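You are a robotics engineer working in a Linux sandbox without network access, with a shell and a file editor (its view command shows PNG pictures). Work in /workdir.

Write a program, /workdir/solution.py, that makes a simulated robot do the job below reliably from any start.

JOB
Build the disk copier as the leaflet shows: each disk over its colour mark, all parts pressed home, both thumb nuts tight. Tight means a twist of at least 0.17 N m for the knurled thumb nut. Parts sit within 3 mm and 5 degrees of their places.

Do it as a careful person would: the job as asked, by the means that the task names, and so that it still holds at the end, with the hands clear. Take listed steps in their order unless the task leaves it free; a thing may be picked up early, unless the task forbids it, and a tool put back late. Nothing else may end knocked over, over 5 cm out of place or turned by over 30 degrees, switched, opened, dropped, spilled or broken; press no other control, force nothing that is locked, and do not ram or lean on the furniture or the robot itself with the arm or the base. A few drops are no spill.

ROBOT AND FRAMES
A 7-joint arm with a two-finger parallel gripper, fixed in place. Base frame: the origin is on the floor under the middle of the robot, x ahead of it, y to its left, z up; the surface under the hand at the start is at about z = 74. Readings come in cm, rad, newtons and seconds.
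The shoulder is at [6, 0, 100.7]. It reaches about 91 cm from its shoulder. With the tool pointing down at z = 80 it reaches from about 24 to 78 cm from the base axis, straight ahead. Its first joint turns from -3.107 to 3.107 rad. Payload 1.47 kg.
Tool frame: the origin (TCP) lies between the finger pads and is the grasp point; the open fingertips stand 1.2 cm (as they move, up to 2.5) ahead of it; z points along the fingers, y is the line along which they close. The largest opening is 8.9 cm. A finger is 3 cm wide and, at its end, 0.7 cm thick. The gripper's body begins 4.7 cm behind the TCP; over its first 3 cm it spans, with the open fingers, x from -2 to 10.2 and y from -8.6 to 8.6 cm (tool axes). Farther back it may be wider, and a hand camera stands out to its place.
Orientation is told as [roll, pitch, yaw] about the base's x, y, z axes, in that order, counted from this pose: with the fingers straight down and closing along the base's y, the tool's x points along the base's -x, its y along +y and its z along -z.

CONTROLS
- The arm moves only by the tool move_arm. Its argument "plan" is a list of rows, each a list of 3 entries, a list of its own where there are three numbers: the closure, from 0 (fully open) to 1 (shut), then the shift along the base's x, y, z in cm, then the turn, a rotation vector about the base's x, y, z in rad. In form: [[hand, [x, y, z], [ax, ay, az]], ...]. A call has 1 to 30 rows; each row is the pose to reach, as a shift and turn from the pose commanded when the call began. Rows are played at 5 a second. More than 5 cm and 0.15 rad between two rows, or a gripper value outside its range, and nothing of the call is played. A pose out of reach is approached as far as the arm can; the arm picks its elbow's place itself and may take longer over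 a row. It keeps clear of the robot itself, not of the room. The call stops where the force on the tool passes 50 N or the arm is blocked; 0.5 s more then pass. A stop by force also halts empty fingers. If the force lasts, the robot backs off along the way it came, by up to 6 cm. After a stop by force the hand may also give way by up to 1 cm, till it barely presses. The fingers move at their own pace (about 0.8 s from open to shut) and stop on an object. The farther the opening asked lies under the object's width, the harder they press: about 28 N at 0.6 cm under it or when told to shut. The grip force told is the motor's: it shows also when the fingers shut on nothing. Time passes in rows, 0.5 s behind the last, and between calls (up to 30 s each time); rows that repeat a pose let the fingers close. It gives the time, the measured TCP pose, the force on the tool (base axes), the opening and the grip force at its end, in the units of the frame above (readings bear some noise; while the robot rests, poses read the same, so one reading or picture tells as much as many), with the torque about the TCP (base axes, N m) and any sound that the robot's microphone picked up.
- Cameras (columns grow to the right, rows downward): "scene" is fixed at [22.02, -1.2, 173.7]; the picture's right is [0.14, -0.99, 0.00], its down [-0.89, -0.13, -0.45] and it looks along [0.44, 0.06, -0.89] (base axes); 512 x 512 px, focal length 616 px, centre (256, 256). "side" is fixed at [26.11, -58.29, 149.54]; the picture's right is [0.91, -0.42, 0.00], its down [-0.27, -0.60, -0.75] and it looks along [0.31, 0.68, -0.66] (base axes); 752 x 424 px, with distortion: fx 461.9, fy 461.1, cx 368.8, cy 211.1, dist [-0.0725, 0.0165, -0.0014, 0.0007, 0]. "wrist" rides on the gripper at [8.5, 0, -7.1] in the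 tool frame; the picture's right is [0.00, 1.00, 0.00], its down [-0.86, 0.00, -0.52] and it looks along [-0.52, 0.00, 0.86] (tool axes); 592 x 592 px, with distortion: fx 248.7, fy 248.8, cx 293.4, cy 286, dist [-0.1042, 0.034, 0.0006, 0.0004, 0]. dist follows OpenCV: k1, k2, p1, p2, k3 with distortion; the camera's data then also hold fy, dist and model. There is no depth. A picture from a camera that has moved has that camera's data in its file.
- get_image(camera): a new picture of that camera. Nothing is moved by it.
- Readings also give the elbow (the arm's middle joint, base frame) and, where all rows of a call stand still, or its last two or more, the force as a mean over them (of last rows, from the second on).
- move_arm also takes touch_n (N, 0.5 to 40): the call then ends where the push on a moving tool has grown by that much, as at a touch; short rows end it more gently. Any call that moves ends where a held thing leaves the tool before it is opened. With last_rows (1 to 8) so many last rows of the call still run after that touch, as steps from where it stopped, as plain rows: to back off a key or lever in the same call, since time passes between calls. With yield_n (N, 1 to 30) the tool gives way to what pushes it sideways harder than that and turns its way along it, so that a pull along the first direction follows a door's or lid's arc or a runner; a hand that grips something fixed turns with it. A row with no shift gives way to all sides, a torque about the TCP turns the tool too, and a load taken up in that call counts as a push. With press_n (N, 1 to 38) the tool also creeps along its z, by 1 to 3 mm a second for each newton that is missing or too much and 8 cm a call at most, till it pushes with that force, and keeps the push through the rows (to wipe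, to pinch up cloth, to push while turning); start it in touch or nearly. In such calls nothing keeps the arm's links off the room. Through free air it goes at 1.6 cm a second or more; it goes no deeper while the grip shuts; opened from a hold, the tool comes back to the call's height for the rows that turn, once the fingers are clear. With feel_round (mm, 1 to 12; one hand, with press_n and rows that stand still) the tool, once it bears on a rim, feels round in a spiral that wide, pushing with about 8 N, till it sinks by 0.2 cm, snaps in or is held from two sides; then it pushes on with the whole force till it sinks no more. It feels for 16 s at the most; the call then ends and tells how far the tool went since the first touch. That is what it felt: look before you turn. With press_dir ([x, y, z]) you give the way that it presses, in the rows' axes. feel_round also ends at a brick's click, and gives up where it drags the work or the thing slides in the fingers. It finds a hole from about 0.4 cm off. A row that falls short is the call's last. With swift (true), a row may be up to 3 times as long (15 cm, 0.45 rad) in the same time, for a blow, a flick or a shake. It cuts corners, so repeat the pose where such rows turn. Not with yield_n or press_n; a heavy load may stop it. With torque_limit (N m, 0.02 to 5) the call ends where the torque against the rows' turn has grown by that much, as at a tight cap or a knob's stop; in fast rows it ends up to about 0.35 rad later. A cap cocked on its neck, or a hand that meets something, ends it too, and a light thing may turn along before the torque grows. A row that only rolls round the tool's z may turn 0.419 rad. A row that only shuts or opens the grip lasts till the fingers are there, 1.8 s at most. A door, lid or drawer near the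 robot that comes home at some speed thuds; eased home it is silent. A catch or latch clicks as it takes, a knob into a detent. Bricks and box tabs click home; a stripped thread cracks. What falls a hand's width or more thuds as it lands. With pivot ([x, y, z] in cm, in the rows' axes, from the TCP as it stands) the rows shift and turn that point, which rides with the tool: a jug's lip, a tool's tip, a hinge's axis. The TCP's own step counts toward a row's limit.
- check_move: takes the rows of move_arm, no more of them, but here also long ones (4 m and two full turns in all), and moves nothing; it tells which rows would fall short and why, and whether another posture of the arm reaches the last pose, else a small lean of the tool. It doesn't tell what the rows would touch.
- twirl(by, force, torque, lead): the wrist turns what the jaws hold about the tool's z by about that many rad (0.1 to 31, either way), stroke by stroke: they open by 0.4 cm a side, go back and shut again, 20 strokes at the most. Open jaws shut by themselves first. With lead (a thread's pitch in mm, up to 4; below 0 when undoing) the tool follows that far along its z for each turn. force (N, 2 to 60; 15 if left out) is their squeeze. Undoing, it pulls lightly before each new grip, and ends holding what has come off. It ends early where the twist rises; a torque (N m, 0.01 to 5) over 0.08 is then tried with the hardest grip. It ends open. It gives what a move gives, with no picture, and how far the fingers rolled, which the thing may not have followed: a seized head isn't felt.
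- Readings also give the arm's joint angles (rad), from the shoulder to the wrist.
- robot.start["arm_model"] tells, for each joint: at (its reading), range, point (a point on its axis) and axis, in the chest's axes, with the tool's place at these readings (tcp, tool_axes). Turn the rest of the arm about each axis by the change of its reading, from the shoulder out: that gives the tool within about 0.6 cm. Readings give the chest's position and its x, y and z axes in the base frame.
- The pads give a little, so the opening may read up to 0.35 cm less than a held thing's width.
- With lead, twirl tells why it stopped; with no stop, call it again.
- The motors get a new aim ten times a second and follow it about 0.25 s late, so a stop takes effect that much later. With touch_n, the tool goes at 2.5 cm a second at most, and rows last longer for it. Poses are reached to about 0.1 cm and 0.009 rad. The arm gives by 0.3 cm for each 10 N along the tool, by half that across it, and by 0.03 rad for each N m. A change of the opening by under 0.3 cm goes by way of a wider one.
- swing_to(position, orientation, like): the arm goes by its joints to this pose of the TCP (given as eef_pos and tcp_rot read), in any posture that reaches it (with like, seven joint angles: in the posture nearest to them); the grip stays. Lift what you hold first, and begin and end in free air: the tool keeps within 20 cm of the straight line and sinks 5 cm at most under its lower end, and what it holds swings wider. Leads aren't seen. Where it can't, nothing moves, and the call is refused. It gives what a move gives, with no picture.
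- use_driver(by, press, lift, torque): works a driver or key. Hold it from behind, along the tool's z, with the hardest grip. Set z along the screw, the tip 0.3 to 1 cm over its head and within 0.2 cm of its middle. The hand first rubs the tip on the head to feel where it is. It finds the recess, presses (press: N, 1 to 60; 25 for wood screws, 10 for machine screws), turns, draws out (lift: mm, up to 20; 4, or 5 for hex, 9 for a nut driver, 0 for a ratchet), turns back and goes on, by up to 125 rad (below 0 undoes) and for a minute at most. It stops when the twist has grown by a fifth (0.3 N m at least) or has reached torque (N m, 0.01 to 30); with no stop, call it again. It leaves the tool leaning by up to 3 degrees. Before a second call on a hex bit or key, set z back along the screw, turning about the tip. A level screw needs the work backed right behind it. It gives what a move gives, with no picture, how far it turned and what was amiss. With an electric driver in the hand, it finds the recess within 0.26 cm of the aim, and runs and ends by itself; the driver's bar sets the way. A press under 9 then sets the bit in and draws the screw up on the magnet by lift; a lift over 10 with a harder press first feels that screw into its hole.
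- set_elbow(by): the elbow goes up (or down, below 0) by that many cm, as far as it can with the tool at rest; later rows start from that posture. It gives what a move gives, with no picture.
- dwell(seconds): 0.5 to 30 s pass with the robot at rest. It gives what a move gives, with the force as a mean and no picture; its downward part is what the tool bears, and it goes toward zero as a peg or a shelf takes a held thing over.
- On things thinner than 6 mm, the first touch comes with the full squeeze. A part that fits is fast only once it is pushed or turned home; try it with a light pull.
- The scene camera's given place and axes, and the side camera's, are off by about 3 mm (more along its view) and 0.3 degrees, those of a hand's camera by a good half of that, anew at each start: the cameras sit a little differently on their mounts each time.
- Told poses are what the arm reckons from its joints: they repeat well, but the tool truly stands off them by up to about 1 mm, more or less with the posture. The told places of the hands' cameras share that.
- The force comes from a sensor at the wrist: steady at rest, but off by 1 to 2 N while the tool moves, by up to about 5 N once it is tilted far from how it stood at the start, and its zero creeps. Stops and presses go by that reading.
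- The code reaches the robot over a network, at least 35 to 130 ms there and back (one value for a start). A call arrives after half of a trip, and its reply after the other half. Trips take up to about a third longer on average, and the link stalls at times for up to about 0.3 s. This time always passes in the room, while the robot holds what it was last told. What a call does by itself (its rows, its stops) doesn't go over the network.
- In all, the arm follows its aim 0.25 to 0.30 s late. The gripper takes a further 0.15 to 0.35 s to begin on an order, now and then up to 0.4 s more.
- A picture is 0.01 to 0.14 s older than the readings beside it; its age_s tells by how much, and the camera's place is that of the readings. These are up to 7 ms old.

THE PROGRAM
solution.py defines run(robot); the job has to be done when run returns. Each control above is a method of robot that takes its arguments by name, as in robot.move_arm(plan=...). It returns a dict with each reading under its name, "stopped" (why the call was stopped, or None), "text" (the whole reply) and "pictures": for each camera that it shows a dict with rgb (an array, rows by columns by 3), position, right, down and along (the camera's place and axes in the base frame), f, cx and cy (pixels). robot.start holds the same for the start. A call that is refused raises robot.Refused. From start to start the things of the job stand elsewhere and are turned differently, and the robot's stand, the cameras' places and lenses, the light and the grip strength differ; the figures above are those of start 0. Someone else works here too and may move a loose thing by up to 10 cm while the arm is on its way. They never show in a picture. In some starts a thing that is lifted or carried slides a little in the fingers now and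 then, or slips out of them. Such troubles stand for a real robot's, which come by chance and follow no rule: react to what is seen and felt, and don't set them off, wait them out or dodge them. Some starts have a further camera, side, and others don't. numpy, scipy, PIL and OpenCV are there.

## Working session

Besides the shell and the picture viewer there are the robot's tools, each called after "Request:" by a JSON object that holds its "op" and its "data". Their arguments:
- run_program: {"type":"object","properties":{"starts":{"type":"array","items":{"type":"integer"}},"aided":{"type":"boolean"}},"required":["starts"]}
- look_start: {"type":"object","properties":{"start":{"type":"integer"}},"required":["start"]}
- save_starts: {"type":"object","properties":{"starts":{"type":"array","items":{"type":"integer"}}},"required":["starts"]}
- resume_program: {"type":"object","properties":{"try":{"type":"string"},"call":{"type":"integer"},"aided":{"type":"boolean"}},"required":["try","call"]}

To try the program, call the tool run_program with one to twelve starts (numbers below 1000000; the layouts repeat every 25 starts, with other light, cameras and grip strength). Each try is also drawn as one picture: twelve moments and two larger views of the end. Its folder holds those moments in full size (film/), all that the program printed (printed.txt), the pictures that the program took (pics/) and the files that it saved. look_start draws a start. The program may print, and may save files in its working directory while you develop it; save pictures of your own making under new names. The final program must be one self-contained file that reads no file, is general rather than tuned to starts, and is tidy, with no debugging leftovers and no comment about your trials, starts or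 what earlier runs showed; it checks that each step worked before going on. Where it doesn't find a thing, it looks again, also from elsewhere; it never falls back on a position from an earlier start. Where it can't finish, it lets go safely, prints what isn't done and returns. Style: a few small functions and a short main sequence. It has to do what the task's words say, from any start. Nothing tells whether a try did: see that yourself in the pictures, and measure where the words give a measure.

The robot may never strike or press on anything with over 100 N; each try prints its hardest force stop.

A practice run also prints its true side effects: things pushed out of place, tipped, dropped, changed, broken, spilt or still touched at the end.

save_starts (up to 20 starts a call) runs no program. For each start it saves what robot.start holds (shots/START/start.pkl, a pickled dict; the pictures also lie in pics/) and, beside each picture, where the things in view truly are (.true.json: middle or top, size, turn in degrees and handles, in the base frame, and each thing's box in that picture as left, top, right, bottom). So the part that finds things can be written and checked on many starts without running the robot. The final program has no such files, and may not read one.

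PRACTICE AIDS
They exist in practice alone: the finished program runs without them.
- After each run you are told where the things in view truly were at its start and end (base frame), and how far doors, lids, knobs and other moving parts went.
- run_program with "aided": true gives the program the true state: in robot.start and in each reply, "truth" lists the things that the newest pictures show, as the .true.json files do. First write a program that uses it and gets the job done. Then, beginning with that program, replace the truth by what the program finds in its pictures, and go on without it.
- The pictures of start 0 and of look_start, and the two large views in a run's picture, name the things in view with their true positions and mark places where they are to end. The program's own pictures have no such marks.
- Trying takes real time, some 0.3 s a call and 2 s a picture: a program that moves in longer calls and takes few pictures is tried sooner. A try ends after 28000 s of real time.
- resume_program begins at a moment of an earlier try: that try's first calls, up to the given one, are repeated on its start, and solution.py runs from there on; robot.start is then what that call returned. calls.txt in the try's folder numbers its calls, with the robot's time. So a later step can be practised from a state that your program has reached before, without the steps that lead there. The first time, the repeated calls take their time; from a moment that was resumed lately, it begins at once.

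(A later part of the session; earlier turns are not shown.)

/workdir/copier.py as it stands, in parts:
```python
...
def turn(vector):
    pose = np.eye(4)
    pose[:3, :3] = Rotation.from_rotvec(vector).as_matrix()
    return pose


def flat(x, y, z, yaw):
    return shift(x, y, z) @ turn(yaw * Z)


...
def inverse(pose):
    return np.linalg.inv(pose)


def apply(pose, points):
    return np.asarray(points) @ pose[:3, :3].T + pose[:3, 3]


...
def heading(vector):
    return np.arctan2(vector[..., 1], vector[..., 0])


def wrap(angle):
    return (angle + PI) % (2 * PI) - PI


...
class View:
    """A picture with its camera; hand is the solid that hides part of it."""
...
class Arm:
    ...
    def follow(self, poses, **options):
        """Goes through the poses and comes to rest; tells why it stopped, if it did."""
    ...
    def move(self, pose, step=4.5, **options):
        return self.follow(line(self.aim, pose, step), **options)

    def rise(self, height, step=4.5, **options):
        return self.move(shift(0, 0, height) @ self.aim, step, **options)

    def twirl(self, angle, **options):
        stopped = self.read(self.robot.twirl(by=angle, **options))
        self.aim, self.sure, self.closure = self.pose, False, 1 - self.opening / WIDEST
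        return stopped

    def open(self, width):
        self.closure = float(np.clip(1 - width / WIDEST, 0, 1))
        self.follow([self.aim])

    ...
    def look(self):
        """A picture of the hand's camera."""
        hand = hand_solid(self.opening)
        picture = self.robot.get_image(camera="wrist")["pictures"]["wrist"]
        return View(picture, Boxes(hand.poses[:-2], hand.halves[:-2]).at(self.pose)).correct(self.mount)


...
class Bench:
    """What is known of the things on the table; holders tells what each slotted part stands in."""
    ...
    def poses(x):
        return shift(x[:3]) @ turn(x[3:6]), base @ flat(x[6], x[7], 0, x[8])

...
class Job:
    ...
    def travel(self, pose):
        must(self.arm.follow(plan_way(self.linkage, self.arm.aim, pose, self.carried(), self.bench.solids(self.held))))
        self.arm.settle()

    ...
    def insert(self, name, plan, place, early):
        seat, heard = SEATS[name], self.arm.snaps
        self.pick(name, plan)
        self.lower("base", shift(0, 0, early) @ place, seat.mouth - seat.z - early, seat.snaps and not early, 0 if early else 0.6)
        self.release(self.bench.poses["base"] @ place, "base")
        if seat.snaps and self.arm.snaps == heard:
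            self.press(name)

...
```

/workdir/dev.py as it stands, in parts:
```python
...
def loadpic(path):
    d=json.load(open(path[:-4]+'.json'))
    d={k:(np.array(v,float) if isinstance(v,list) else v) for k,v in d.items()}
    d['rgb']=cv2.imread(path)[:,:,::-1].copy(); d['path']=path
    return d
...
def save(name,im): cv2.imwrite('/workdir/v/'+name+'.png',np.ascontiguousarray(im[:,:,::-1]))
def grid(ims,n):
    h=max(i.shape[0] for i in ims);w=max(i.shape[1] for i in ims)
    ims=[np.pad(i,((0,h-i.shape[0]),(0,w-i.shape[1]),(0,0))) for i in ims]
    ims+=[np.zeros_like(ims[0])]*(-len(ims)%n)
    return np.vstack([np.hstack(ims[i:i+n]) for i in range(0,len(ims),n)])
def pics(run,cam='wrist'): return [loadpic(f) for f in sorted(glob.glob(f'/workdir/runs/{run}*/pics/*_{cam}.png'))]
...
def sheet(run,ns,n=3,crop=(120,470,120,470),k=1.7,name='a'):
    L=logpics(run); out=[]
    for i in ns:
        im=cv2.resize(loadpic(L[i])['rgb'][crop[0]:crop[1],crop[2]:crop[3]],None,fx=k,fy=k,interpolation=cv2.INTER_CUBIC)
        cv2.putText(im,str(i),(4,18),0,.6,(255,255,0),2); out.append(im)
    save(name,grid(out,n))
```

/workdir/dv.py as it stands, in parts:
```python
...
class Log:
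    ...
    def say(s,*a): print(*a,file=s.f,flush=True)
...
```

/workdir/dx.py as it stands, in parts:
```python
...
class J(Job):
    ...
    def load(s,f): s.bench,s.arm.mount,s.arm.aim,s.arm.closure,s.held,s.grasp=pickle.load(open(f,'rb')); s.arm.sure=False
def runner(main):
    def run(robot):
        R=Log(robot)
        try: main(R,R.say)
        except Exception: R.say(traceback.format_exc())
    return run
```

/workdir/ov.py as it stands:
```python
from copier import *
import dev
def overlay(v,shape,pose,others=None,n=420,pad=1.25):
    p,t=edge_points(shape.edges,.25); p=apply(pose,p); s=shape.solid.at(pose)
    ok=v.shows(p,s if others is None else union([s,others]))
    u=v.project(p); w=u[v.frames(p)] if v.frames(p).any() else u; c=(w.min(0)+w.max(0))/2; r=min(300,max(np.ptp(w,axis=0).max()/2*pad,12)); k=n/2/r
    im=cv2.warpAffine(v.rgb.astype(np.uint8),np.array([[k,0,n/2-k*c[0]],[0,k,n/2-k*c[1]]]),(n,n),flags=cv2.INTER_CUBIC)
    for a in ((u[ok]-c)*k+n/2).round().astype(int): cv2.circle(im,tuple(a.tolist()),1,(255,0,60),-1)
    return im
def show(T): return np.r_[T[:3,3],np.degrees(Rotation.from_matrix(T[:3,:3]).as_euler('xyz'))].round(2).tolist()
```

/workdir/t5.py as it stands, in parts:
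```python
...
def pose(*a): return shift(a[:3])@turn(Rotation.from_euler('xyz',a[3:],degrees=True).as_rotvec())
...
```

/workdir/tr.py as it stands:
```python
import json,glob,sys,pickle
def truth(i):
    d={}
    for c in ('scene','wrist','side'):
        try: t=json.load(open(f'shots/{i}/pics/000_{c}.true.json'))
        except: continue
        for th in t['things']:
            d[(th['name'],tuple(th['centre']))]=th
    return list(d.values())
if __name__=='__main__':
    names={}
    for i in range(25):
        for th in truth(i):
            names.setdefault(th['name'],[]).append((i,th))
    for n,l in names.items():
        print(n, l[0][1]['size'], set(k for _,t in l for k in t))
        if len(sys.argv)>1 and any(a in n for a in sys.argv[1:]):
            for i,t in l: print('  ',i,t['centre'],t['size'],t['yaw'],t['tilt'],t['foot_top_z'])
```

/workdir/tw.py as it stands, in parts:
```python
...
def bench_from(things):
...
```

```bash
cd /workdir; cut -c1-250 runs/015_start7/log.txt | grep -v swing_to; tail -3 runs/015_start7/calls.txt
```

```text
  #1 move_arm {'n': 5, 'd': [0.0, 0.0, 0.0]} t 623.5 [56.78, -6.52, 93.95] F [-0.3, 0.3, -1.7] M [-0.03, -0.05, -0.01] o 4.8 27.8
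  #3 pic wrist
inhand same [0.73, 0.82, 0.83]  T [0.01, 0.02, 0.02] yaw -0.0 tilt 0
  #4 move_arm {'n': 5, 'd': [-0.0, 0.0, -0.13]} t 626.4 [56.81, -6.56, 93.79] F [-0.7, 0.5, -1.8] M [-0.07, -0.12, -0.02] o 4.8 27.6
  #5 pic wrist
inhand same [0.75, 0.82, 0.84]  T [-0.0, -0.04, 0.01] yaw -0.0 tilt 0
  #6 move_arm {'touch_n': 6, 'n': 3, 'd': [0.0, 0.0, 0.0]} t 628.0 [56.81, -6.56, 93.8] F [-0.4, 0.4, -1.6] M [-0.04, -0.07, -0.01] o 4.8 27.1
  #7 move_arm {'touch_n': 4, 'n': 11, 'd': [0.0, -0.0, -2.2]} t 630.8 [56.84, -6.55, 91.6] F [-0.3, 0.6, -1.6] M [-0.07, -0.06, 0.0] o 4.8 27.5
  #8 move_arm {'touch_n': 5, 'n': 10, 'd': [0.0, 0.0, -1.1]} t 632.8 [56.85, -6.54, 91.1] F [-0.4, 0.5, -0.3] M [-0.19, -0.08, 0.0] o 4.8 27.7 stopped in row 7: touch the 
lowered [0.04, 0.03, -0.0, -0.24, -0.02, 0.05]
  #9 move_arm {'n': 3, 'd': [0.0, 0.0, 0.0]} t 634.2 [56.85, -6.55, 91.1] F [-0.3, 0.8, -0.2] M [-0.1, -0.06, 0.0] o 5.31 0.1
  #10 move_arm {'n': 4, 'd': [0.0, 0.0, 2.78]} t 635.8 [56.82, -6.53, 93.86] F [-0.5, 0.6, -0.5] M [-0.07, -0.1, -0.02] o 5.31 0.1
  #11 pic wrist
refit top bar [0.06, 0.03, -0.02, -0.01, 0.12, -0.1] 0.85 229 T [-0.05, -0.04, 0.02] yaw 0.1 tilt 0
2.087284164254457 [0.0, 0.0, 2.75, 180.0, 0.0, 150.0]
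  #12 move_arm {'n': 12, 'd': [-14.29, 7.75, -0.21]} t 639.1 [42.46, 1.23, 93.66] F [-0.4, 0.7, -0.5] M [-0.09, -0.06, 0.0] o 5.31 0.0
  #14 move_arm {'n': 3, 'd': [0.0, 0.0, 0.0]} t 641.8 [42.49, 1.24, 93.67] F [-0.4, 0.3, -0.6] M [-0.03, -0.08, 0.0] o 3.23 0.1
  #15 pic wrist
refit left nut [-0.04, -0.0, -0.0, 0.0, 0.0, 0.01] 0.87 61
  #16 move_arm {'n': 7, 'd': [-0.04, -0.0, -14.88]} t 643.9 [42.42, 1.28, 78.77] F [-0.4, 0.5, -0.3] M [-0.06, -0.07, 0.0] o 3.23 0.1
  #17 pic wrist
refit left nut [0.03, 0.0, 0.0, 0.0, -0.0, -0.02] 0.82 122
  #18 move_arm {'touch_n': 6, 'n': 5, 'd': [0.03, 0.0, -2.05]} t 645.9 [42.47, 1.28, 76.78] F [-0.3, 0.2, -0.3] M [-0.01, -0.06, 0.0] o 3.23 0.0
  #19 move_arm {'n': 3, 'd': [0.0, 0.0, 0.0]} t 647.5 [42.48, 1.28, 76.79] F [-0.1, 0.8, 0.0] M [-0.1, -0.06, 0.0] o 2.21 27.9
  #20 move_arm {'n': 6, 'd': [0.0, 0.0, 2.5]} t 649.3 [42.48, 1.26, 79.25] F [-0.1, 0.5, -0.8] M [-0.06, -0.02, 0.0] o 2.21 28.5
  #21 move_arm {'n': 13, 'd': [14.28, 4.79, 14.94]} t 652.6 [56.8, 6.06, 94.2] F [-0.2, 0.4, -0.6] M [-0.04, -0.05, 0.0] o 2.21 28.1
  #22 pic wrist
inhand same [0.79, 0.84, 0.85] 
refit base [-0.05, 0.0, 0.0, 0.0, 0.0, 0.01] 0.79 202 T [-0.02, -0.04, -0.05] yaw 0.0 tilt 0
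  #23 move_arm {'n': 5, 'd': [-0.0, 0.05, -0.01]} t 654.6 [56.78, 6.12, 94.19] F [-0.1, 0.4, -0.7] M [-0.05, -0.02, 0.01] o 2.21 27.9
  #24 pic wrist
inhand same [0.71, 0.76, 0.77] 
refit base [-0.03, 0.0, 0.0, 0.0, -0.01, -0.0] 0.8 199 T [-0.02, -0.07, -0.05] yaw 0.0 tilt 0
  #25 move_arm {'n': 3, 'd': [0.0, 0.03, -0.6]} t 656.2 [56.79, 6.1, 93.59] F [-0.3, 0.4, -0.7] M [-0.05, -0.04, 0.01] o 2.21 28.2
  #26 move_arm {'touch_n': 4, 'n': 14, 'd': [0.0, 0.0, -1.7]} t 658.5 [56.77, 6.06, 92.57] F [-0.2, -0.3, 0.0] M [0.01, -0.01, -0.01] o 2.21 28.1 stopped in row 9: touch the 
nut at [-0.0, -0.06, 0.49, -0.05, 0.14, -0.19]
  #27 pic wrist
378 656.2 s move_arm
379 658.5 s move_arm
380 658.5 s get_image
```

```bash
cd /workdir; cat > solution.py <<'E'
import sys; sys.path.insert(0,'/workdir')
from dx import *
def main(R,say):
    j=J(R); a=j.arm; j.load('/workdir/runs/015_start7/state.pkl'); b=j.bench
    for k in range(8):
        a.twirl(6.28,lead=1.0,torque=0.22,force=15); say(a.reply['text'].replace('\n',' | ')[:1500] if k==0 else '', a.reply['stopped'], show(a.pose)); a.look()
        if a.reply['stopped']: break
    j.held=None; a.rise(3); a.look()
run=runner(main)
E
```

```text
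(no output)
```

Request:
{"op": "resume_program", "data": {"try": "015_start7", "call": 380, "aided": true}}

```text
start 7: the program ran to its end; ended at 835 s after 16 calls; force stops 0; side effects: none; picture: runs/016_start7/film.png
truly, at the start (base frame, cm): disk copier base middle [56.8, -6.0, 81.9], turned -90.0 degrees; ribbed guide wall middle [62.5, 17.6, 78.8], turned -90.0 degrees; ribbed guide wall middle [57.0, 17.6, 78.8], turned -90.0 degrees; square case fan middle [65.3, -42.1, 77.0], turned -4.0 degrees; white dust filter middle [51.3, 17.6, 78.3], turned 0.0 degrees; top bar middle [68.6, -5.9, 75.5], turned -85.0 degrees; copier memory module middle [69.3, -29.4, 76.3], turned -90.0 degrees; copier memory module middle [69.3, -33.4, 76.3], turned -90.0 degrees; gold heat sink middle [64.7, -5.8, 75.0], turned -92.0 degrees; black power module middle [48.4, -8.7, 74.9], turned -26.0 degrees; purple boot stick middle [52.8, -23.9, 77.2], turned -90.0 degrees; red disk caddy middle [71.3, 16.4, 80.1], turned -90.0 degrees; orange disk caddy middle [71.3, 23.6, 80.1], turned -90.0 degrees; yellow disk caddy middle [71.3, 11.6, 80.1], turned -90.0 degrees; green disk caddy middle [71.3, 18.8, 80.1], turned -90.0 degrees; blue disk caddy middle [71.3, 14.0, 80.1], turned -90.0 degrees
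truly, at the end (base frame, cm): disk copier base middle [56.8, -6.0, 81.9], turned -90.0 degrees; ribbed guide wall middle [60.3, -5.2, 79.4], turned -90.0 degrees; ribbed guide wall middle [53.3, -5.2, 79.4], turned 90.0 degrees; square case fan middle [56.8, 1.4, 79.5], turned 90.0 degrees; white dust filter middle [56.8, 3.8, 80.4], turned 90.0 degrees; top bar middle [56.8, -6.1, 89.0], turned -90.0 degrees; copier memory module middle [56.8, -11.6, 78.2], turned -90.0 degrees; copier memory module middle [56.8, -13.5, 78.2], turned -90.0 degrees; gold heat sink middle [59.6, -15.8, 77.7], turned -180.0 degrees; black power module middle [54.0, -15.8, 77.6], turned -90.0 degrees; purple boot stick middle [53.4, 5.3, 78.9], turned -90.0 degrees; red disk caddy middle [56.8, -1.0, 82.9], turned -90.0 degrees; orange disk caddy middle [56.8, -2.7, 82.9], turned -90.0 degrees; yellow disk caddy middle [56.8, -4.4, 82.9], turned -90.0 degrees; green disk caddy middle [56.8, -6.1, 82.9], turned -90.0 degrees; blue disk caddy middle [56.8, -7.8, 82.9], turned -90.0 degrees
```

```bash
cd /workdir; cut -c1-1200 runs/016_start7/log.txt | grep -v swing_to
```

```text
  #1 twirl {'by': 6.28, 'lead': 1.0, 'torque': 0.22, 'force': 15} t 677.9 [56.84, 6.0, 92.5] F [0.0, 0.4, -0.2] M [-0.04, 0.0, 0.01] o 3.46 0.1 fingers rolled: 6.283 strokes: 3
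time_s: 677.9 | eef_pos: [56.84, 6.0, 92.5] | tcp_rot: [0.004, 0.002, 2.096] | contact_force: [0.0, 0.4, -0.2] | mean force: [-0.22, 0.57, -0.24] | ft_torque: [-0.04, 0.0, 0.01] | opening: 3.46 | grasp_force: 0.1 | joint angles: [0.227, 0.182, -0.115, 1.943, 0.021, 1.021, 1.147] | elbow: [16.29, 1.8, 128.58] | chest position: [-0.01, 0.0, 100.7] | chest axes: [[1.0, 0.0, 0.0], [0.0, 1.0, 0.0], [0.0, 0.0, 1.0]] | fingers rolled: 6.283 | strokes: 3 None [56.84, 6.0, 92.5, 179.77, -0.11, -59.91]
  #2 pic wrist
  #3 twirl {'by': 6.28, 'lead': 1.0, 'torque': 0.22, 'force': 15} t 706.5 [56.82, 6.0, 92.43] F [0.0, 0.7, -0.3] M [-0.09, -0.02, 0.0] o 3.46 0.0 fingers rolled: 6.283 strokes: 4
 None [56.82, 6.0, 92.43, 179.48, -0.23, -60.14]
  #4 pic wrist
  #5 twirl {'by': 6.28, 'lead': 1.0, 'torque': 0.22, 'force': 15} t 735.3 [56.75, 6.0, 92.38] F [0.1, 0.6, -0.3] M [-0.07, 0.0, 0.0] o 3.46 0.1 fingers rolled: 6.283 strokes: 4
 None [56.75, 6.0, 92.38, 179.31, -0.17, -60.48]
  #6 pic wrist
  #7 twirl {'by': 6.28, 'lead': 1.0, 'torque': 0.22, 'force': 15} t 764.1 [56.83, 6.05, 92.28] F [0.3, 0.7, -0.4] M [-0.09, 0.03, 0.0] o 3.46 0.1 fingers rolled: 6.283 strokes: 4
 None [56.83, 6.05, 92.28, 179.08, -0.29, -60.42]
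  #8 pic wrist
  #9 twirl {'by': 6.28, 'lead': 1.0, 'torque': 0.22, 'force': 15} t 792.3 [56.82, 6.08, 92.15] F [0.2, 0.7, -0.2] M [-0.08, 0.01, 0.0] o 3.46 0.2 fingers rolled: 6.283 strokes: 4
 None [56.82, 6.08, 92.15, 179.03, -0.4, -60.31]
  #10 pic wrist
  #11 twirl {'by': 6.28, 'lead': 1.0, 'torque': 0.22, 'force': 15} t 820.8 [56.84, 6.08, 92.05] F [-0.2, 0.8, -0.4] M [-0.12, -0.05, 0.01] o 3.46 0.1 fingers rolled: 6.283 strokes: 4
 None [56.84, 6.08, 92.05, 178.68, -0.4, -60.31]
  #12 pic wrist
  #13 twirl {'by': 6.28, 'lead': 1.0, 'torque': 0.22, 'force': 15} t 833.4 [56.84, 6.07, 92.05] F [0.1, 0.6, -0.5] M [-0.08, 0.0, -0.01] o 3.46 0.0 fingers rolled: 0.017 strokes: 2 stopped: the twist at the wrist rose to the torque asked for
 the twist at the wrist rose to the torque asked for [56.84, 6.07, 92.05, 179.08, -0.57, -74.8]
  #14 pic wrist
  #15 move_arm {'n': 3, 'd': [0.0, 0.0, 3.0]} t 834.7 [56.85, 6.1, 95.05] F [-0.1, 0.7, -0.2] M [-0.11, -0.04, 0.0] o 3.46 0.1
  #16 pic wrist
```

```bash
cd /workdir; cat > solution.py <<'E'
import sys; sys.path.insert(0,'/workdir')
from dx import *
def main(R,say):
    j=J(R); a=j.arm; a.closure=1-3.46/8.9
    a.open(0)
    for k in range(6): a.move(a.aim@turn(.012*Z)); say(show(a.pose))
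    a.open(3.4); a.open(0)
    a.follow([a.aim@turn(.02*k*Z) for k in range(1,16)],torque_limit=.2); say(a.reply['stopped'],show(a.pose))
    a.open(3.4); a.open(0)
    for k in range(2): a.move(a.aim@turn(.1*Z),); say(show(a.pose))
    a.open(3.4)
    for t in (.22,.3,.45,.8):
        a.twirl(3,lead=.8,torque=t); say(show(a.pose))
    a.rise(3); a.look()
run=runner(main)
E
tail -4 runs/016_start7/calls.txt; python - <<'E'
from dev import *
sheet('016_start7',[2,12,14,16],n=4,crop=(180,400,190,400),k=2.2)
E
```

```text
393 833.4 s twirl
394 833.5 s get_image
395 834.7 s move_arm
396 834.8 s get_image
```

Request:
{"op": "resume_program", "data": {"try": "016_start7", "call": 394}}

```text
start 7: the program ran to its end; ended at 924 s after 21 calls; force stops 0; side effects: none; picture: runs/017_start7/film.png
truly, at the start (base frame, cm): disk copier base middle [56.8, -6.0, 81.9], turned -90.0 degrees; ribbed guide wall middle [62.5, 17.6, 78.8], turned -90.0 degrees; ribbed guide wall middle [57.0, 17.6, 78.8], turned -90.0 degrees; square case fan middle [65.3, -42.1, 77.0], turned -4.0 degrees; white dust filter middle [51.3, 17.6, 78.3], turned 0.0 degrees; top bar middle [68.6, -5.9, 75.5], turned -85.0 degrees; copier memory module middle [69.3, -29.4, 76.3], turned -90.0 degrees; copier memory module middle [69.3, -33.4, 76.3], turned -90.0 degrees; gold heat sink middle [64.7, -5.8, 75.0], turned -92.0 degrees; black power module middle [48.4, -8.7, 74.9], turned -26.0 degrees; purple boot stick middle [52.8, -23.9, 77.2], turned -90.0 degrees; red disk caddy middle [71.3, 16.4, 80.1], turned -90.0 degrees; orange disk caddy middle [71.3, 23.6, 80.1], turned -90.0 degrees; yellow disk caddy middle [71.3, 11.6, 80.1], turned -90.0 degrees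; green disk caddy middle [71.3, 18.8, 80.1], turned -90.0 degrees; blue disk caddy middle [71.3, 14.0, 80.1], turned -90.0 degrees
truly, at the end (base frame, cm): disk copier base middle [56.8, -6.0, 81.9], turned -90.0 degrees; ribbed guide wall middle [60.3, -5.2, 79.4], turned -90.0 degrees; ribbed guide wall middle [53.3, -5.2, 79.4], turned 90.0 degrees; square case fan middle [56.8, 1.4, 79.5], turned 90.0 degrees; white dust filter middle [56.8, 3.8, 80.4], turned 90.0 degrees; top bar middle [56.8, -6.1, 89.0], turned -90.0 degrees; copier memory module middle [56.8, -11.6, 78.2], turned -90.0 degrees; copier memory module middle [56.8, -13.5, 78.2], turned -90.0 degrees; gold heat sink middle [59.6, -15.8, 77.7], turned -180.0 degrees; black power module middle [54.0, -15.8, 77.6], turned -90.0 degrees; purple boot stick middle [53.4, 5.3, 78.9], turned -90.0 degrees; red disk caddy middle [56.8, -1.0, 82.9], turned -90.0 degrees; orange disk caddy middle [56.8, -2.7, 82.9], turned -90.0 degrees; yellow disk caddy middle [56.8, -4.4, 82.9], turned -90.0 degrees; green disk caddy middle [56.8, -6.1, 82.9], turned -90.0 degrees; blue disk caddy middle [56.8, -7.8, 82.9], turned -90.0 degrees
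```

```bash
cd /workdir; cut -c1-400 runs/017_start7/log.txt | grep -v swing_to
```

```text
  #1 move_arm {'n': 3, 'd': [0.0, 0.0, 0.0]} t 835.3 [56.83, 6.08, 92.06] F [-0.9, 0.7, -0.1] M [-0.03, -0.07, -0.03] o 2.24 27.9
  #2 move_arm {'n': 3, 'd': [0.0, 0.0, 0.0]} t 836.5 [56.83, 6.08, 92.06] F [-0.2, 0.5, -0.4] M [-0.04, -0.09, 0.13] o 2.24 27.4
[56.83, 6.08, 92.06, 179.2, -0.57, -75.21]
  #3 move_arm {'n': 3, 'd': [0.0, 0.0, 0.0]} t 837.7 [56.82, 6.08, 92.06] F [-0.2, 0.5, -0.5] M [0.04, -0.1, 0.09] o 2.21 28.2
[56.82, 6.08, 92.06, 179.31, -0.52, -75.66]
  #4 move_arm {'n': 3, 'd': [0.0, 0.0, 0.0]} t 838.9 [56.82, 6.09, 92.06] F [0.2, 0.6, -0.5] M [-0.04, -0.07, 0.22] o 2.21 27.4
[56.82, 6.09, 92.06, 179.31, -0.52, -76.52]
  #5 move_arm {'n': 3, 'd': [0.0, 0.0, 0.0]} t 840.1 [56.82, 6.11, 92.06] F [-1.2, 0.3, 0.4] M [-0.04, -0.03, 0.16] o 2.24 27.5
[56.82, 6.11, 92.06, 179.2, -0.92, -77.21]
  #6 move_arm {'n': 3, 'd': [0.0, 0.0, 0.0]} t 841.3 [56.82, 6.11, 92.06] F [0.6, 0.6, -0.3] M [-0.1, -0.09, 0.27] o 2.24 27.8
[56.82, 6.11, 92.06, 179.2, -0.92, -77.9]
  #7 move_arm {'n': 3, 'd': [0.0, 0.0, 0.0]} t 842.5 [56.82, 6.11, 92.06] F [-0.6, 0.7, -0.2] M [-0.06, -0.04, 0.27] o 2.24 27.3
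[56.82, 6.11, 92.06, 179.2, -0.92, -78.59]
  #8 move_arm {'n': 3, 'd': [0.0, 0.0, 0.0]} t 844.1 [56.82, 6.11, 92.06] F [-0.2, 0.7, -0.4] M [-0.1, -0.04, 0.0] o 3.36 0.0
  #9 move_arm {'n': 3, 'd': [0.0, 0.0, 0.0]} t 845.9 [56.82, 6.11, 92.06] F [0.3, 0.7, -0.5] M [-0.09, 0.06, 0.01] o 2.24 27.7
  #10 move_arm {'torque_limit': 0.2, 'n': 17, 'd': [0.0, 0.0, 0.0]} t 846.9 [56.82, 6.1, 92.06] F [0.0, 0.8, -0.2] M [-0.13, -0.08, -0.1] o 2.24 28.0 stopped in row 3: the torque grew by the amount asked; the commanded pose is now the measured one
stopped in row 3: the torque grew by the amount asked; the commanded pose is now the measured one [56.82, 6.1, 92.06, 179.31, -0.8, -79.5]
  #11 move_arm {'n': 3, 'd': [0.0, 0.0, 0.0]} t 848.7 [56.82, 6.1, 92.06] F [0.1, 0.5, -0.5] M [-0.07, 0.0, 0.01] o 3.36 0.0
  #12 move_arm {'n': 3, 'd': [0.0, 0.0, 0.0]} t 850.5 [56.82, 6.1, 92.06] F [1.1, 0.7, -0.7] M [-0.09, -0.13, 0.04] o 2.24 27.2
  #13 move_arm {'n': 3, 'd': [0.0, 0.0, 0.0]} t 851.7 [56.82, 6.13, 92.06] F [0.2, 1.0, -0.6] M [-0.09, -0.02, 0.33] o 2.24 27.6
[56.82, 6.13, 92.06, 179.43, -0.8, -84.49]
  #14 move_arm {'n': 3, 'd': [0.0, 0.0, 0.0]} t 852.9 [56.83, 6.1, 92.06] F [0.8, 0.4, -0.3] M [-0.11, 0.08, 0.2] o 2.3 28.1
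[56.83, 6.1, 92.06, 179.48, -0.8, -90.33]
  #15 move_arm {'n': 3, 'd': [0.0, 0.0, 0.0]} t 854.5 [56.83, 6.1, 92.06] F [0.0, 0.6, -0.2] M [-0.09, -0.02, 0.0] o 3.39 0.0
  #16 twirl {'by': 3, 'lead': 0.8, 'torque': 0.22} t 866.2 [56.83, 6.12, 92.04] F [-0.2, 0.2, -0.4] M [-0.03, -0.05, 0.0] o 3.52 0.1 fingers rolled: 0.017 strokes: 2 stopped: the twist at the wrist rose to the torque asked for
[56.83, 6.12, 92.04, 179.6, -0.92, -93.2]
  #17 twirl {'by': 3, 'lead': 0.8, 'torque': 0.3} t 880.8 [56.82, 6.25, 92.03] F [0.0, 0.4, -0.2] M [-0.05, -0.01, 0.0] o 3.55 0.0 fingers rolled: 0.768 strokes: 2 stopped: the twist at the wrist rose to the torque asked for
[56.82, 6.25, 92.03, 179.71, -0.52, -84.72]
  #18 twirl {'by': 3, 'lead': 0.8, 'torque': 0.45} t 906.5 [56.76, 6.01, 92.03] F [-0.1, 0.3, -0.3] M [-0.03, -0.03, 0.01] o 3.46 0.1 fingers rolled: 2.391 strokes: 3 stopped: the twist at the wrist rose to the torque asked for
[56.76, 6.01, 92.03, 179.37, -0.06, -43.18]
  #19 twirl {'by': 3, 'lead': 0.8, 'torque': 0.8} t 922.7 [56.82, 6.03, 91.97] F [0.1, 0.5, -0.2] M [-0.05, 0.0, 0.0] o 3.46 0.1 fingers rolled: 3.002 strokes: 3
[56.82, 6.03, 91.97, 179.94, -0.69, -94.86]
  #20 move_arm {'n': 3, 'd': [0.0, 0.0, 3.0]} t 923.9 [56.79, 6.03, 95.03] F [0.2, 0.5, -0.3] M [-0.07, 0.01, 0.0] o 3.46 0.1
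  #21 pic wrist
```

View /workdir/v/a.png

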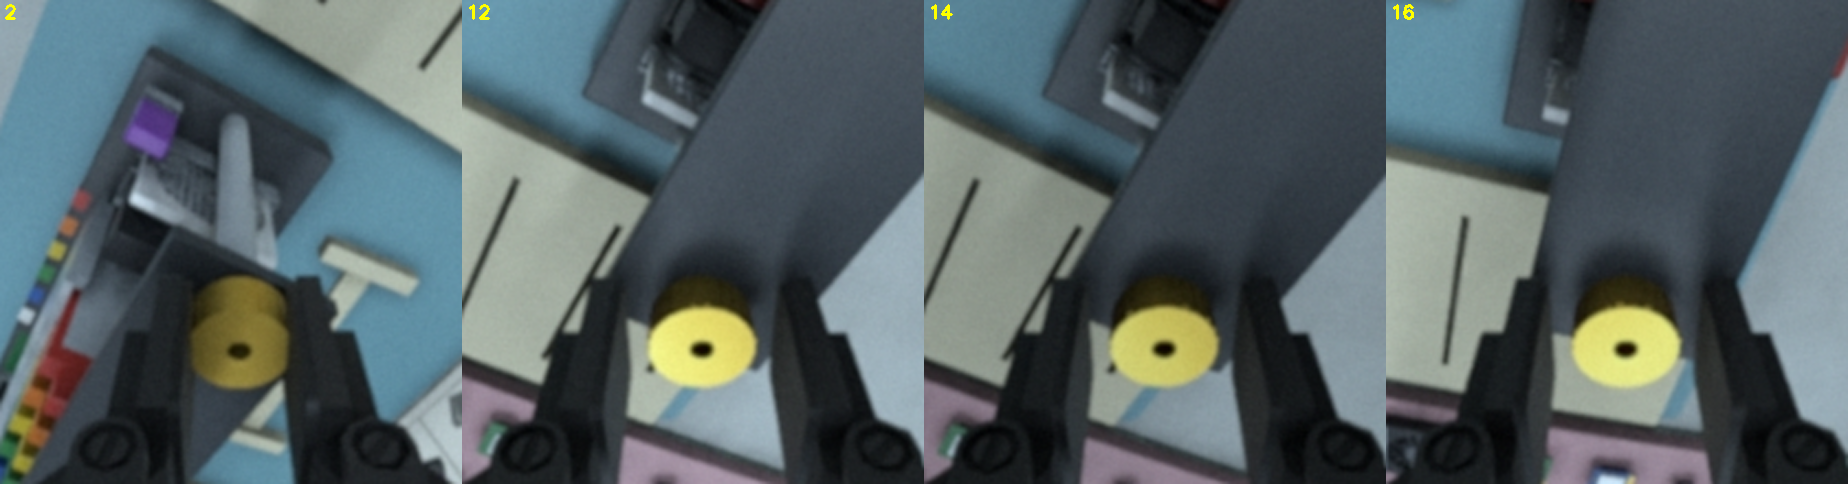

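```bash
cd /workdir
python - <<'E'
from dev import *
ims=[]
for i in range(25):
    im=loadpic(f'shots/{i}/pics/000_scene.png')['rgb']; im=cv2.resize(im,(400,400),interpolation=cv2.INTER_AREA); cv2.putText(im,str(i),(4,22),0,.8,(255,255,0),2); ims.append(im)
save('a',grid(ims,5))
from tw import *
from tr import truth
for i in range(25):
    T=truth(i)
    try: b=bench_from(T)
    except Exception as e: print(i,e); continue
    r,t=b.poses['rack'],b.poses['tray']; F=flat(*(r+t)[:3,3]/2,heading(t[:3,0]))
    f=lambda n:(np.round(apply(inverse(F),b.poses[n][:3,3])[:2]).astype(int).tolist(),int(np.degrees(wrap(heading(b.poses[n][:3,0])-heading(F[:3,0]))))) if n in b.poses else None
    print(i,F[:2,3].round(),int(np.degrees(heading(F[:3,0]))),*[f'{n[:4]}{f(n)}'.replace(' ','') for n in ('rack','tray','base','top bar','fan','heat sink','power module')])
E
```

```text
0 [64.  4.] -89 rack([-23,-3],1) tray([23,3],0) base([1,0],-1) top([0,11],0) fan([-3,-12],-101) heat([-3,15],31) powe([33,9],162)
1 [62. -6.] -89 rack([-23,0],0) tray([23,0],0) base([-1,-18],43) top([0,1],7) fan([23,-22],177) heat([10,7],29) powe([27,-10],-33)
2 [ 62. -11.] -89 rack([-23,-1],-4) tray([23,1],0) base([-1,-18],-90) top([0,4],4) fan([11,-20],167) heat([35,-6],82) powe([-5,3],-99)
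3 [62. -2.] -91 rack([-23,0],1) tray([23,0],0) base([1,-16],89) top([0,9],-3) fan([44,1],27) heat([24,16],112) powe([13,-2],117)
4 [63. -6.] -89 rack([-23,0],2) tray([23,0],0) base([0,-4],2) top([0,7],0) fan([20,-17],52) heat([3,-15],-88) powe([34,-10],172)
5 [ 62. -11.] -89 rack([-23,0],1) tray([23,0],0) base([1,-8],0) top([1,9],4) fan([33,19],-34) heat([33,-17],131) powe([12,-17],27)
6 [  4. -57.] 180 rack([-24,0],0) tray([24,0],0) base([1,-6],0) top([1,6],3) fan([6,-18],126) heat([1,2],-95) powe([7,2],1)
7 [62. -6.] -89 rack([-23,0],0) tray([23,0],0) base([0,-5],0) top([0,6],4) fan([36,3],86) heat([0,2],-2) powe([3,-14],63)
8 [59.  3.] -92 rack([-25,2],2) tray([25,-2],0) base([-8,-23],-81) top([0,10],-2) fan([4,-9],52) heat([-12,4],47) powe([-2,3],172)
9 [62. -1.] -89 rack([-23,0],0) tray([23,0],0) base([1,-6],2) top([0,8],0) fan([26,20],91) heat([34,9],2) powe([16,-21],-68)
10 [60. -1.] -91 rack([-24,2],1) tray([24,-2],0) base([-7,-16],95) top([0,6],5) fan([7,-15],13) heat([35,-12],154) powe([4,10],98)
11 [60. -2.] -89 rack([-24,-1],0) tray([24,1],0) base([-8,-15],-93) top([-1,5],-11) fan([9,-17],113) heat([31,0],28) powe([33,15],114)
12 [61.  4.] -89 rack([-24,0],0) tray([24,0],0) base([0,-18],-10) top([1,7],9) fan([36,9],-4) heat([38,2],-3) powe([3,-5],143)
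13 [ 62. -11.] -88 rack([-24,1],-1) tray([24,-1],0) base([-1,-9],-140) top([0,8],-1) fan([28,16],71) heat([-9,13],8) powe([20,-1],-89)
14 [62. -1.] -89 rack([-23,0],-1) tray([23,0],0) base([-4,-15],-108) top([0,10],0) fan([23,-19],-70) heat([13,-21],-6) powe([33,-15],104)
15 [  4. -57.] -180 rack([-24,0],0) tray([24,0],0) base([-4,-15],-88) top([1,5],6) fan([36,1],88) heat([-10,4],-44) powe([13,-8],122)
16 [61.  8.] -91 rack([-21,-7],13) tray([21,7],0) base([-1,-10],81) top([-2,14],0) fan([34,19],-55) heat([22,23],-129) powe([2,15],-66)
17 [58. -2.] -94 rack([-24,0],3) tray([24,0],0) base([0,-10],163) top([-2,12],4) fan([20,7],0) heat([35,10],27) powe([34,19],63)
18 [62. -1.] -88 rack([-24,1],-1) tray([24,-1],0) base([3,-24],81) top([0,7],0) fan([-3,-3],-4) heat([-10,0],18) powe([12,6],-108)
19 [65. -2.] -95 rack([-23,-3],3) tray([23,3],0) base([-3,-18],117) top([-1,8],4) fan([10,-4],-5) heat([16,-17],49) powe([23,0],174)
20 [62. -1.] -89 rack([-24,0],0) tray([24,0],0) base([-1,-6],0) top([1,5],-3) fan([37,3],-126) heat([23,16],176) powe([4,-16],-67)
21 [61. -1.] -92 rack([-24,-2],4) tray([24,2],0) base([0,-3],2) top([-1,9],0) fan([-6,-22],-109) heat([-10,-15],78) powe([1,10],27)
22 [ 63. -11.] -89 rack([-23,0],0) tray([23,0],0) base([-1,-16],-90) top([0,3],-1) fan([12,-15],-163) heat([28,-17],1) powe([4,12],32)
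23 [ 61. -10.] -89 rack([-23,1],0) tray([23,-1],0) base([-1,-4],0) top([-1,8],-1) fan([0,-15],73) heat([-6,-14],-163) powe([37,4],61)
24 [63. -1.] -92 rack([-24,-1],2) tray([24,1],0) base([-1,-4],176) top([0,9],4) fan([14,-22],104) heat([36,0],109) powe([34,-15],76)
```

View /workdir/v/a.png

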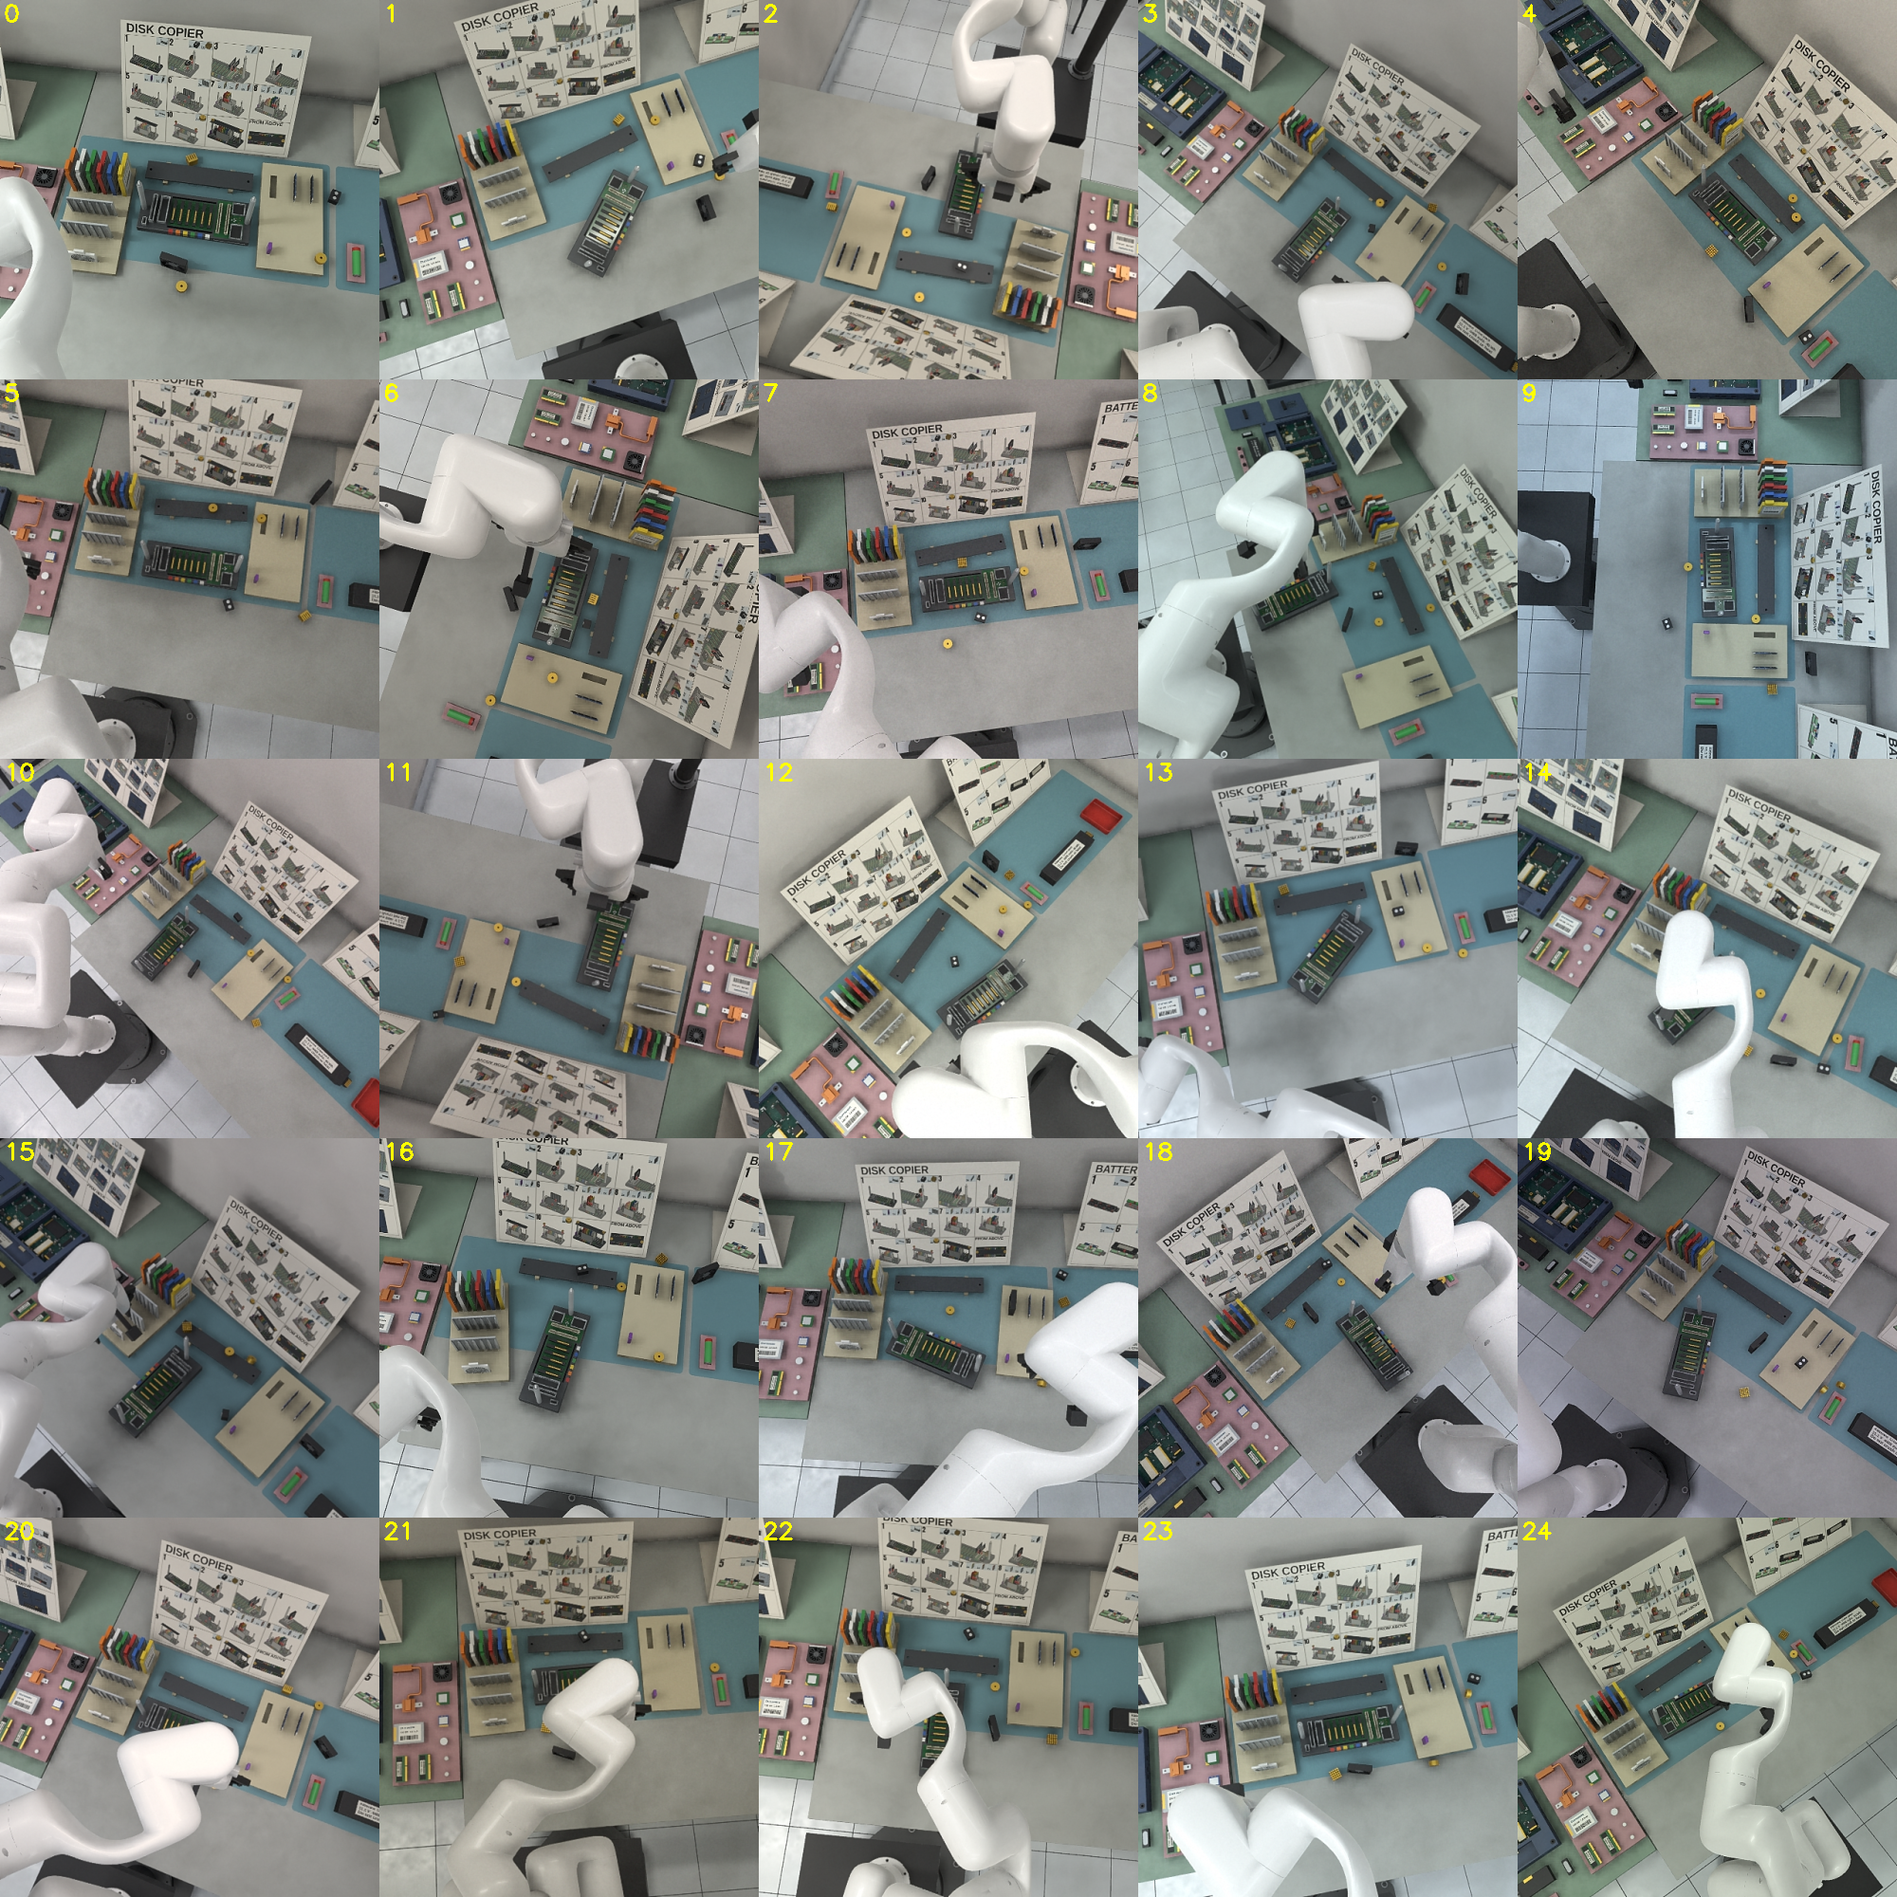

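```bash
cd /workdir; python - <<'E'
from dev import *
from tw import *
from tr import truth
import pickle
for r in ('014_start7','014_start32'):
    P=pics(r); print([ (np.median(p['rgb'][520:580,250:340].reshape(-1,3),0).astype(int).tolist(), int(np.percentile(p['rgb'][:460].mean(-1),90))) for p in P[1::9]])
out=[]
for i in range(25):
    b=bench_from(truth(i)); r,t=b.poses['rack'],b.poses['tray']; F=flat(*(r+t)[:3,3]/2,heading(t[:3,0]))
    s=pickle.load(open(f'shots/{i}/start.pkl','rb')); v=View(s['pictures']['scene']); c=v.eye+v.pose[:3,2]*(74-v.eye[2])/v.pose[2,2]
    out.append((apply(inverse(F),c)[:2].round().astype(int).tolist(),apply(inverse(F),s['eef_pos']).round().astype(int).tolist()))
print(out)
E
```

```text
[([123, 137, 145], 179), ([127, 139, 144], 186), ([128, 143, 152], 162), ([114, 127, 131], 167), ([110, 125, 133], 178), ([137, 153, 163], 165), ([124, 138, 144], 189), ([106, 120, 127], 174), ([157, 176, 189], 187), ([118, 130, 134], 168)]
[([142, 147, 148], 171), ([133, 136, 134], 176), ([124, 127, 128], 162), ([117, 121, 119], 149), ([117, 122, 123], 170), ([116, 121, 121], 162), ([144, 148, 151], 161), ([124, 126, 123], 154), ([162, 167, 168], 180), ([152, 157, 159], 173)]
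[([-2, 7], [-24, -24, 34]), ([-7, -7], [23, -17, 30]), ([5, -18], [-8, -10, 30]), ([-5, 0], [22, -22, 32]), ([-12, -5], [-37, -24, 33]), ([0, -8], [-34, -22, 29]), ([-5, -7], [-5, -12, 33]), ([-4, 1], [-33, -16, 29]), ([-16, -10], [-5, -21, 33]), ([-1, -10], [-41, -26, 34]), ([0, -10], [-32, -17, 27]), ([1, -11], [-2, -20, 35]), ([6, 0], [-25, -24, 35]), ([-1, -6], [-44, -30, 27]), ([-8, -1], [-2, -20, 35]), ([-10, 5], [-16, -16, 25]), ([1, -1], [-20, -35, 34]), ([3, -1], [25, -20, 36]), ([-3, -9], [14, -17, 27]), ([-5, -8], [-41, -41, 35]), ([-2, 2], [8, -17, 30]), ([-3, -9], [3, -20, 36]), ([-1, -9], [-12, -18, 26]), ([-4, 4], [-24, -24, 31]), ([2, -7], [5, -17, 31])]
```

```bash
cd /workdir; cat > solution.py <<'E'
import sys; sys.path.insert(0,'/workdir')
from dx import *
def main(R,say):
    j=J(R); a=j.arm; j.bench=Bench(74.); sh=j.linkage.points[0]
    v=View(R.start['pictures']['scene']); c=v.eye+v.pose[:3,2]*(74-v.eye[2])/v.pose[2,2]; h=heading(c-sh)
    a.rise(max(105-a.aim[2,3],0))
    for k in np.arange(-3,4)*.3:
        j.travel(flat(*sh[:2],105,h+k)@flat(56,0,0,PI/2)@DOWN); a.look()
    j.travel(flat(*sh[:2],105,h+1.2)@flat(40,0,0,PI/2)@DOWN); R.get_image(camera='scene')
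run=runner(main)
E
```

```text
(no output)
```

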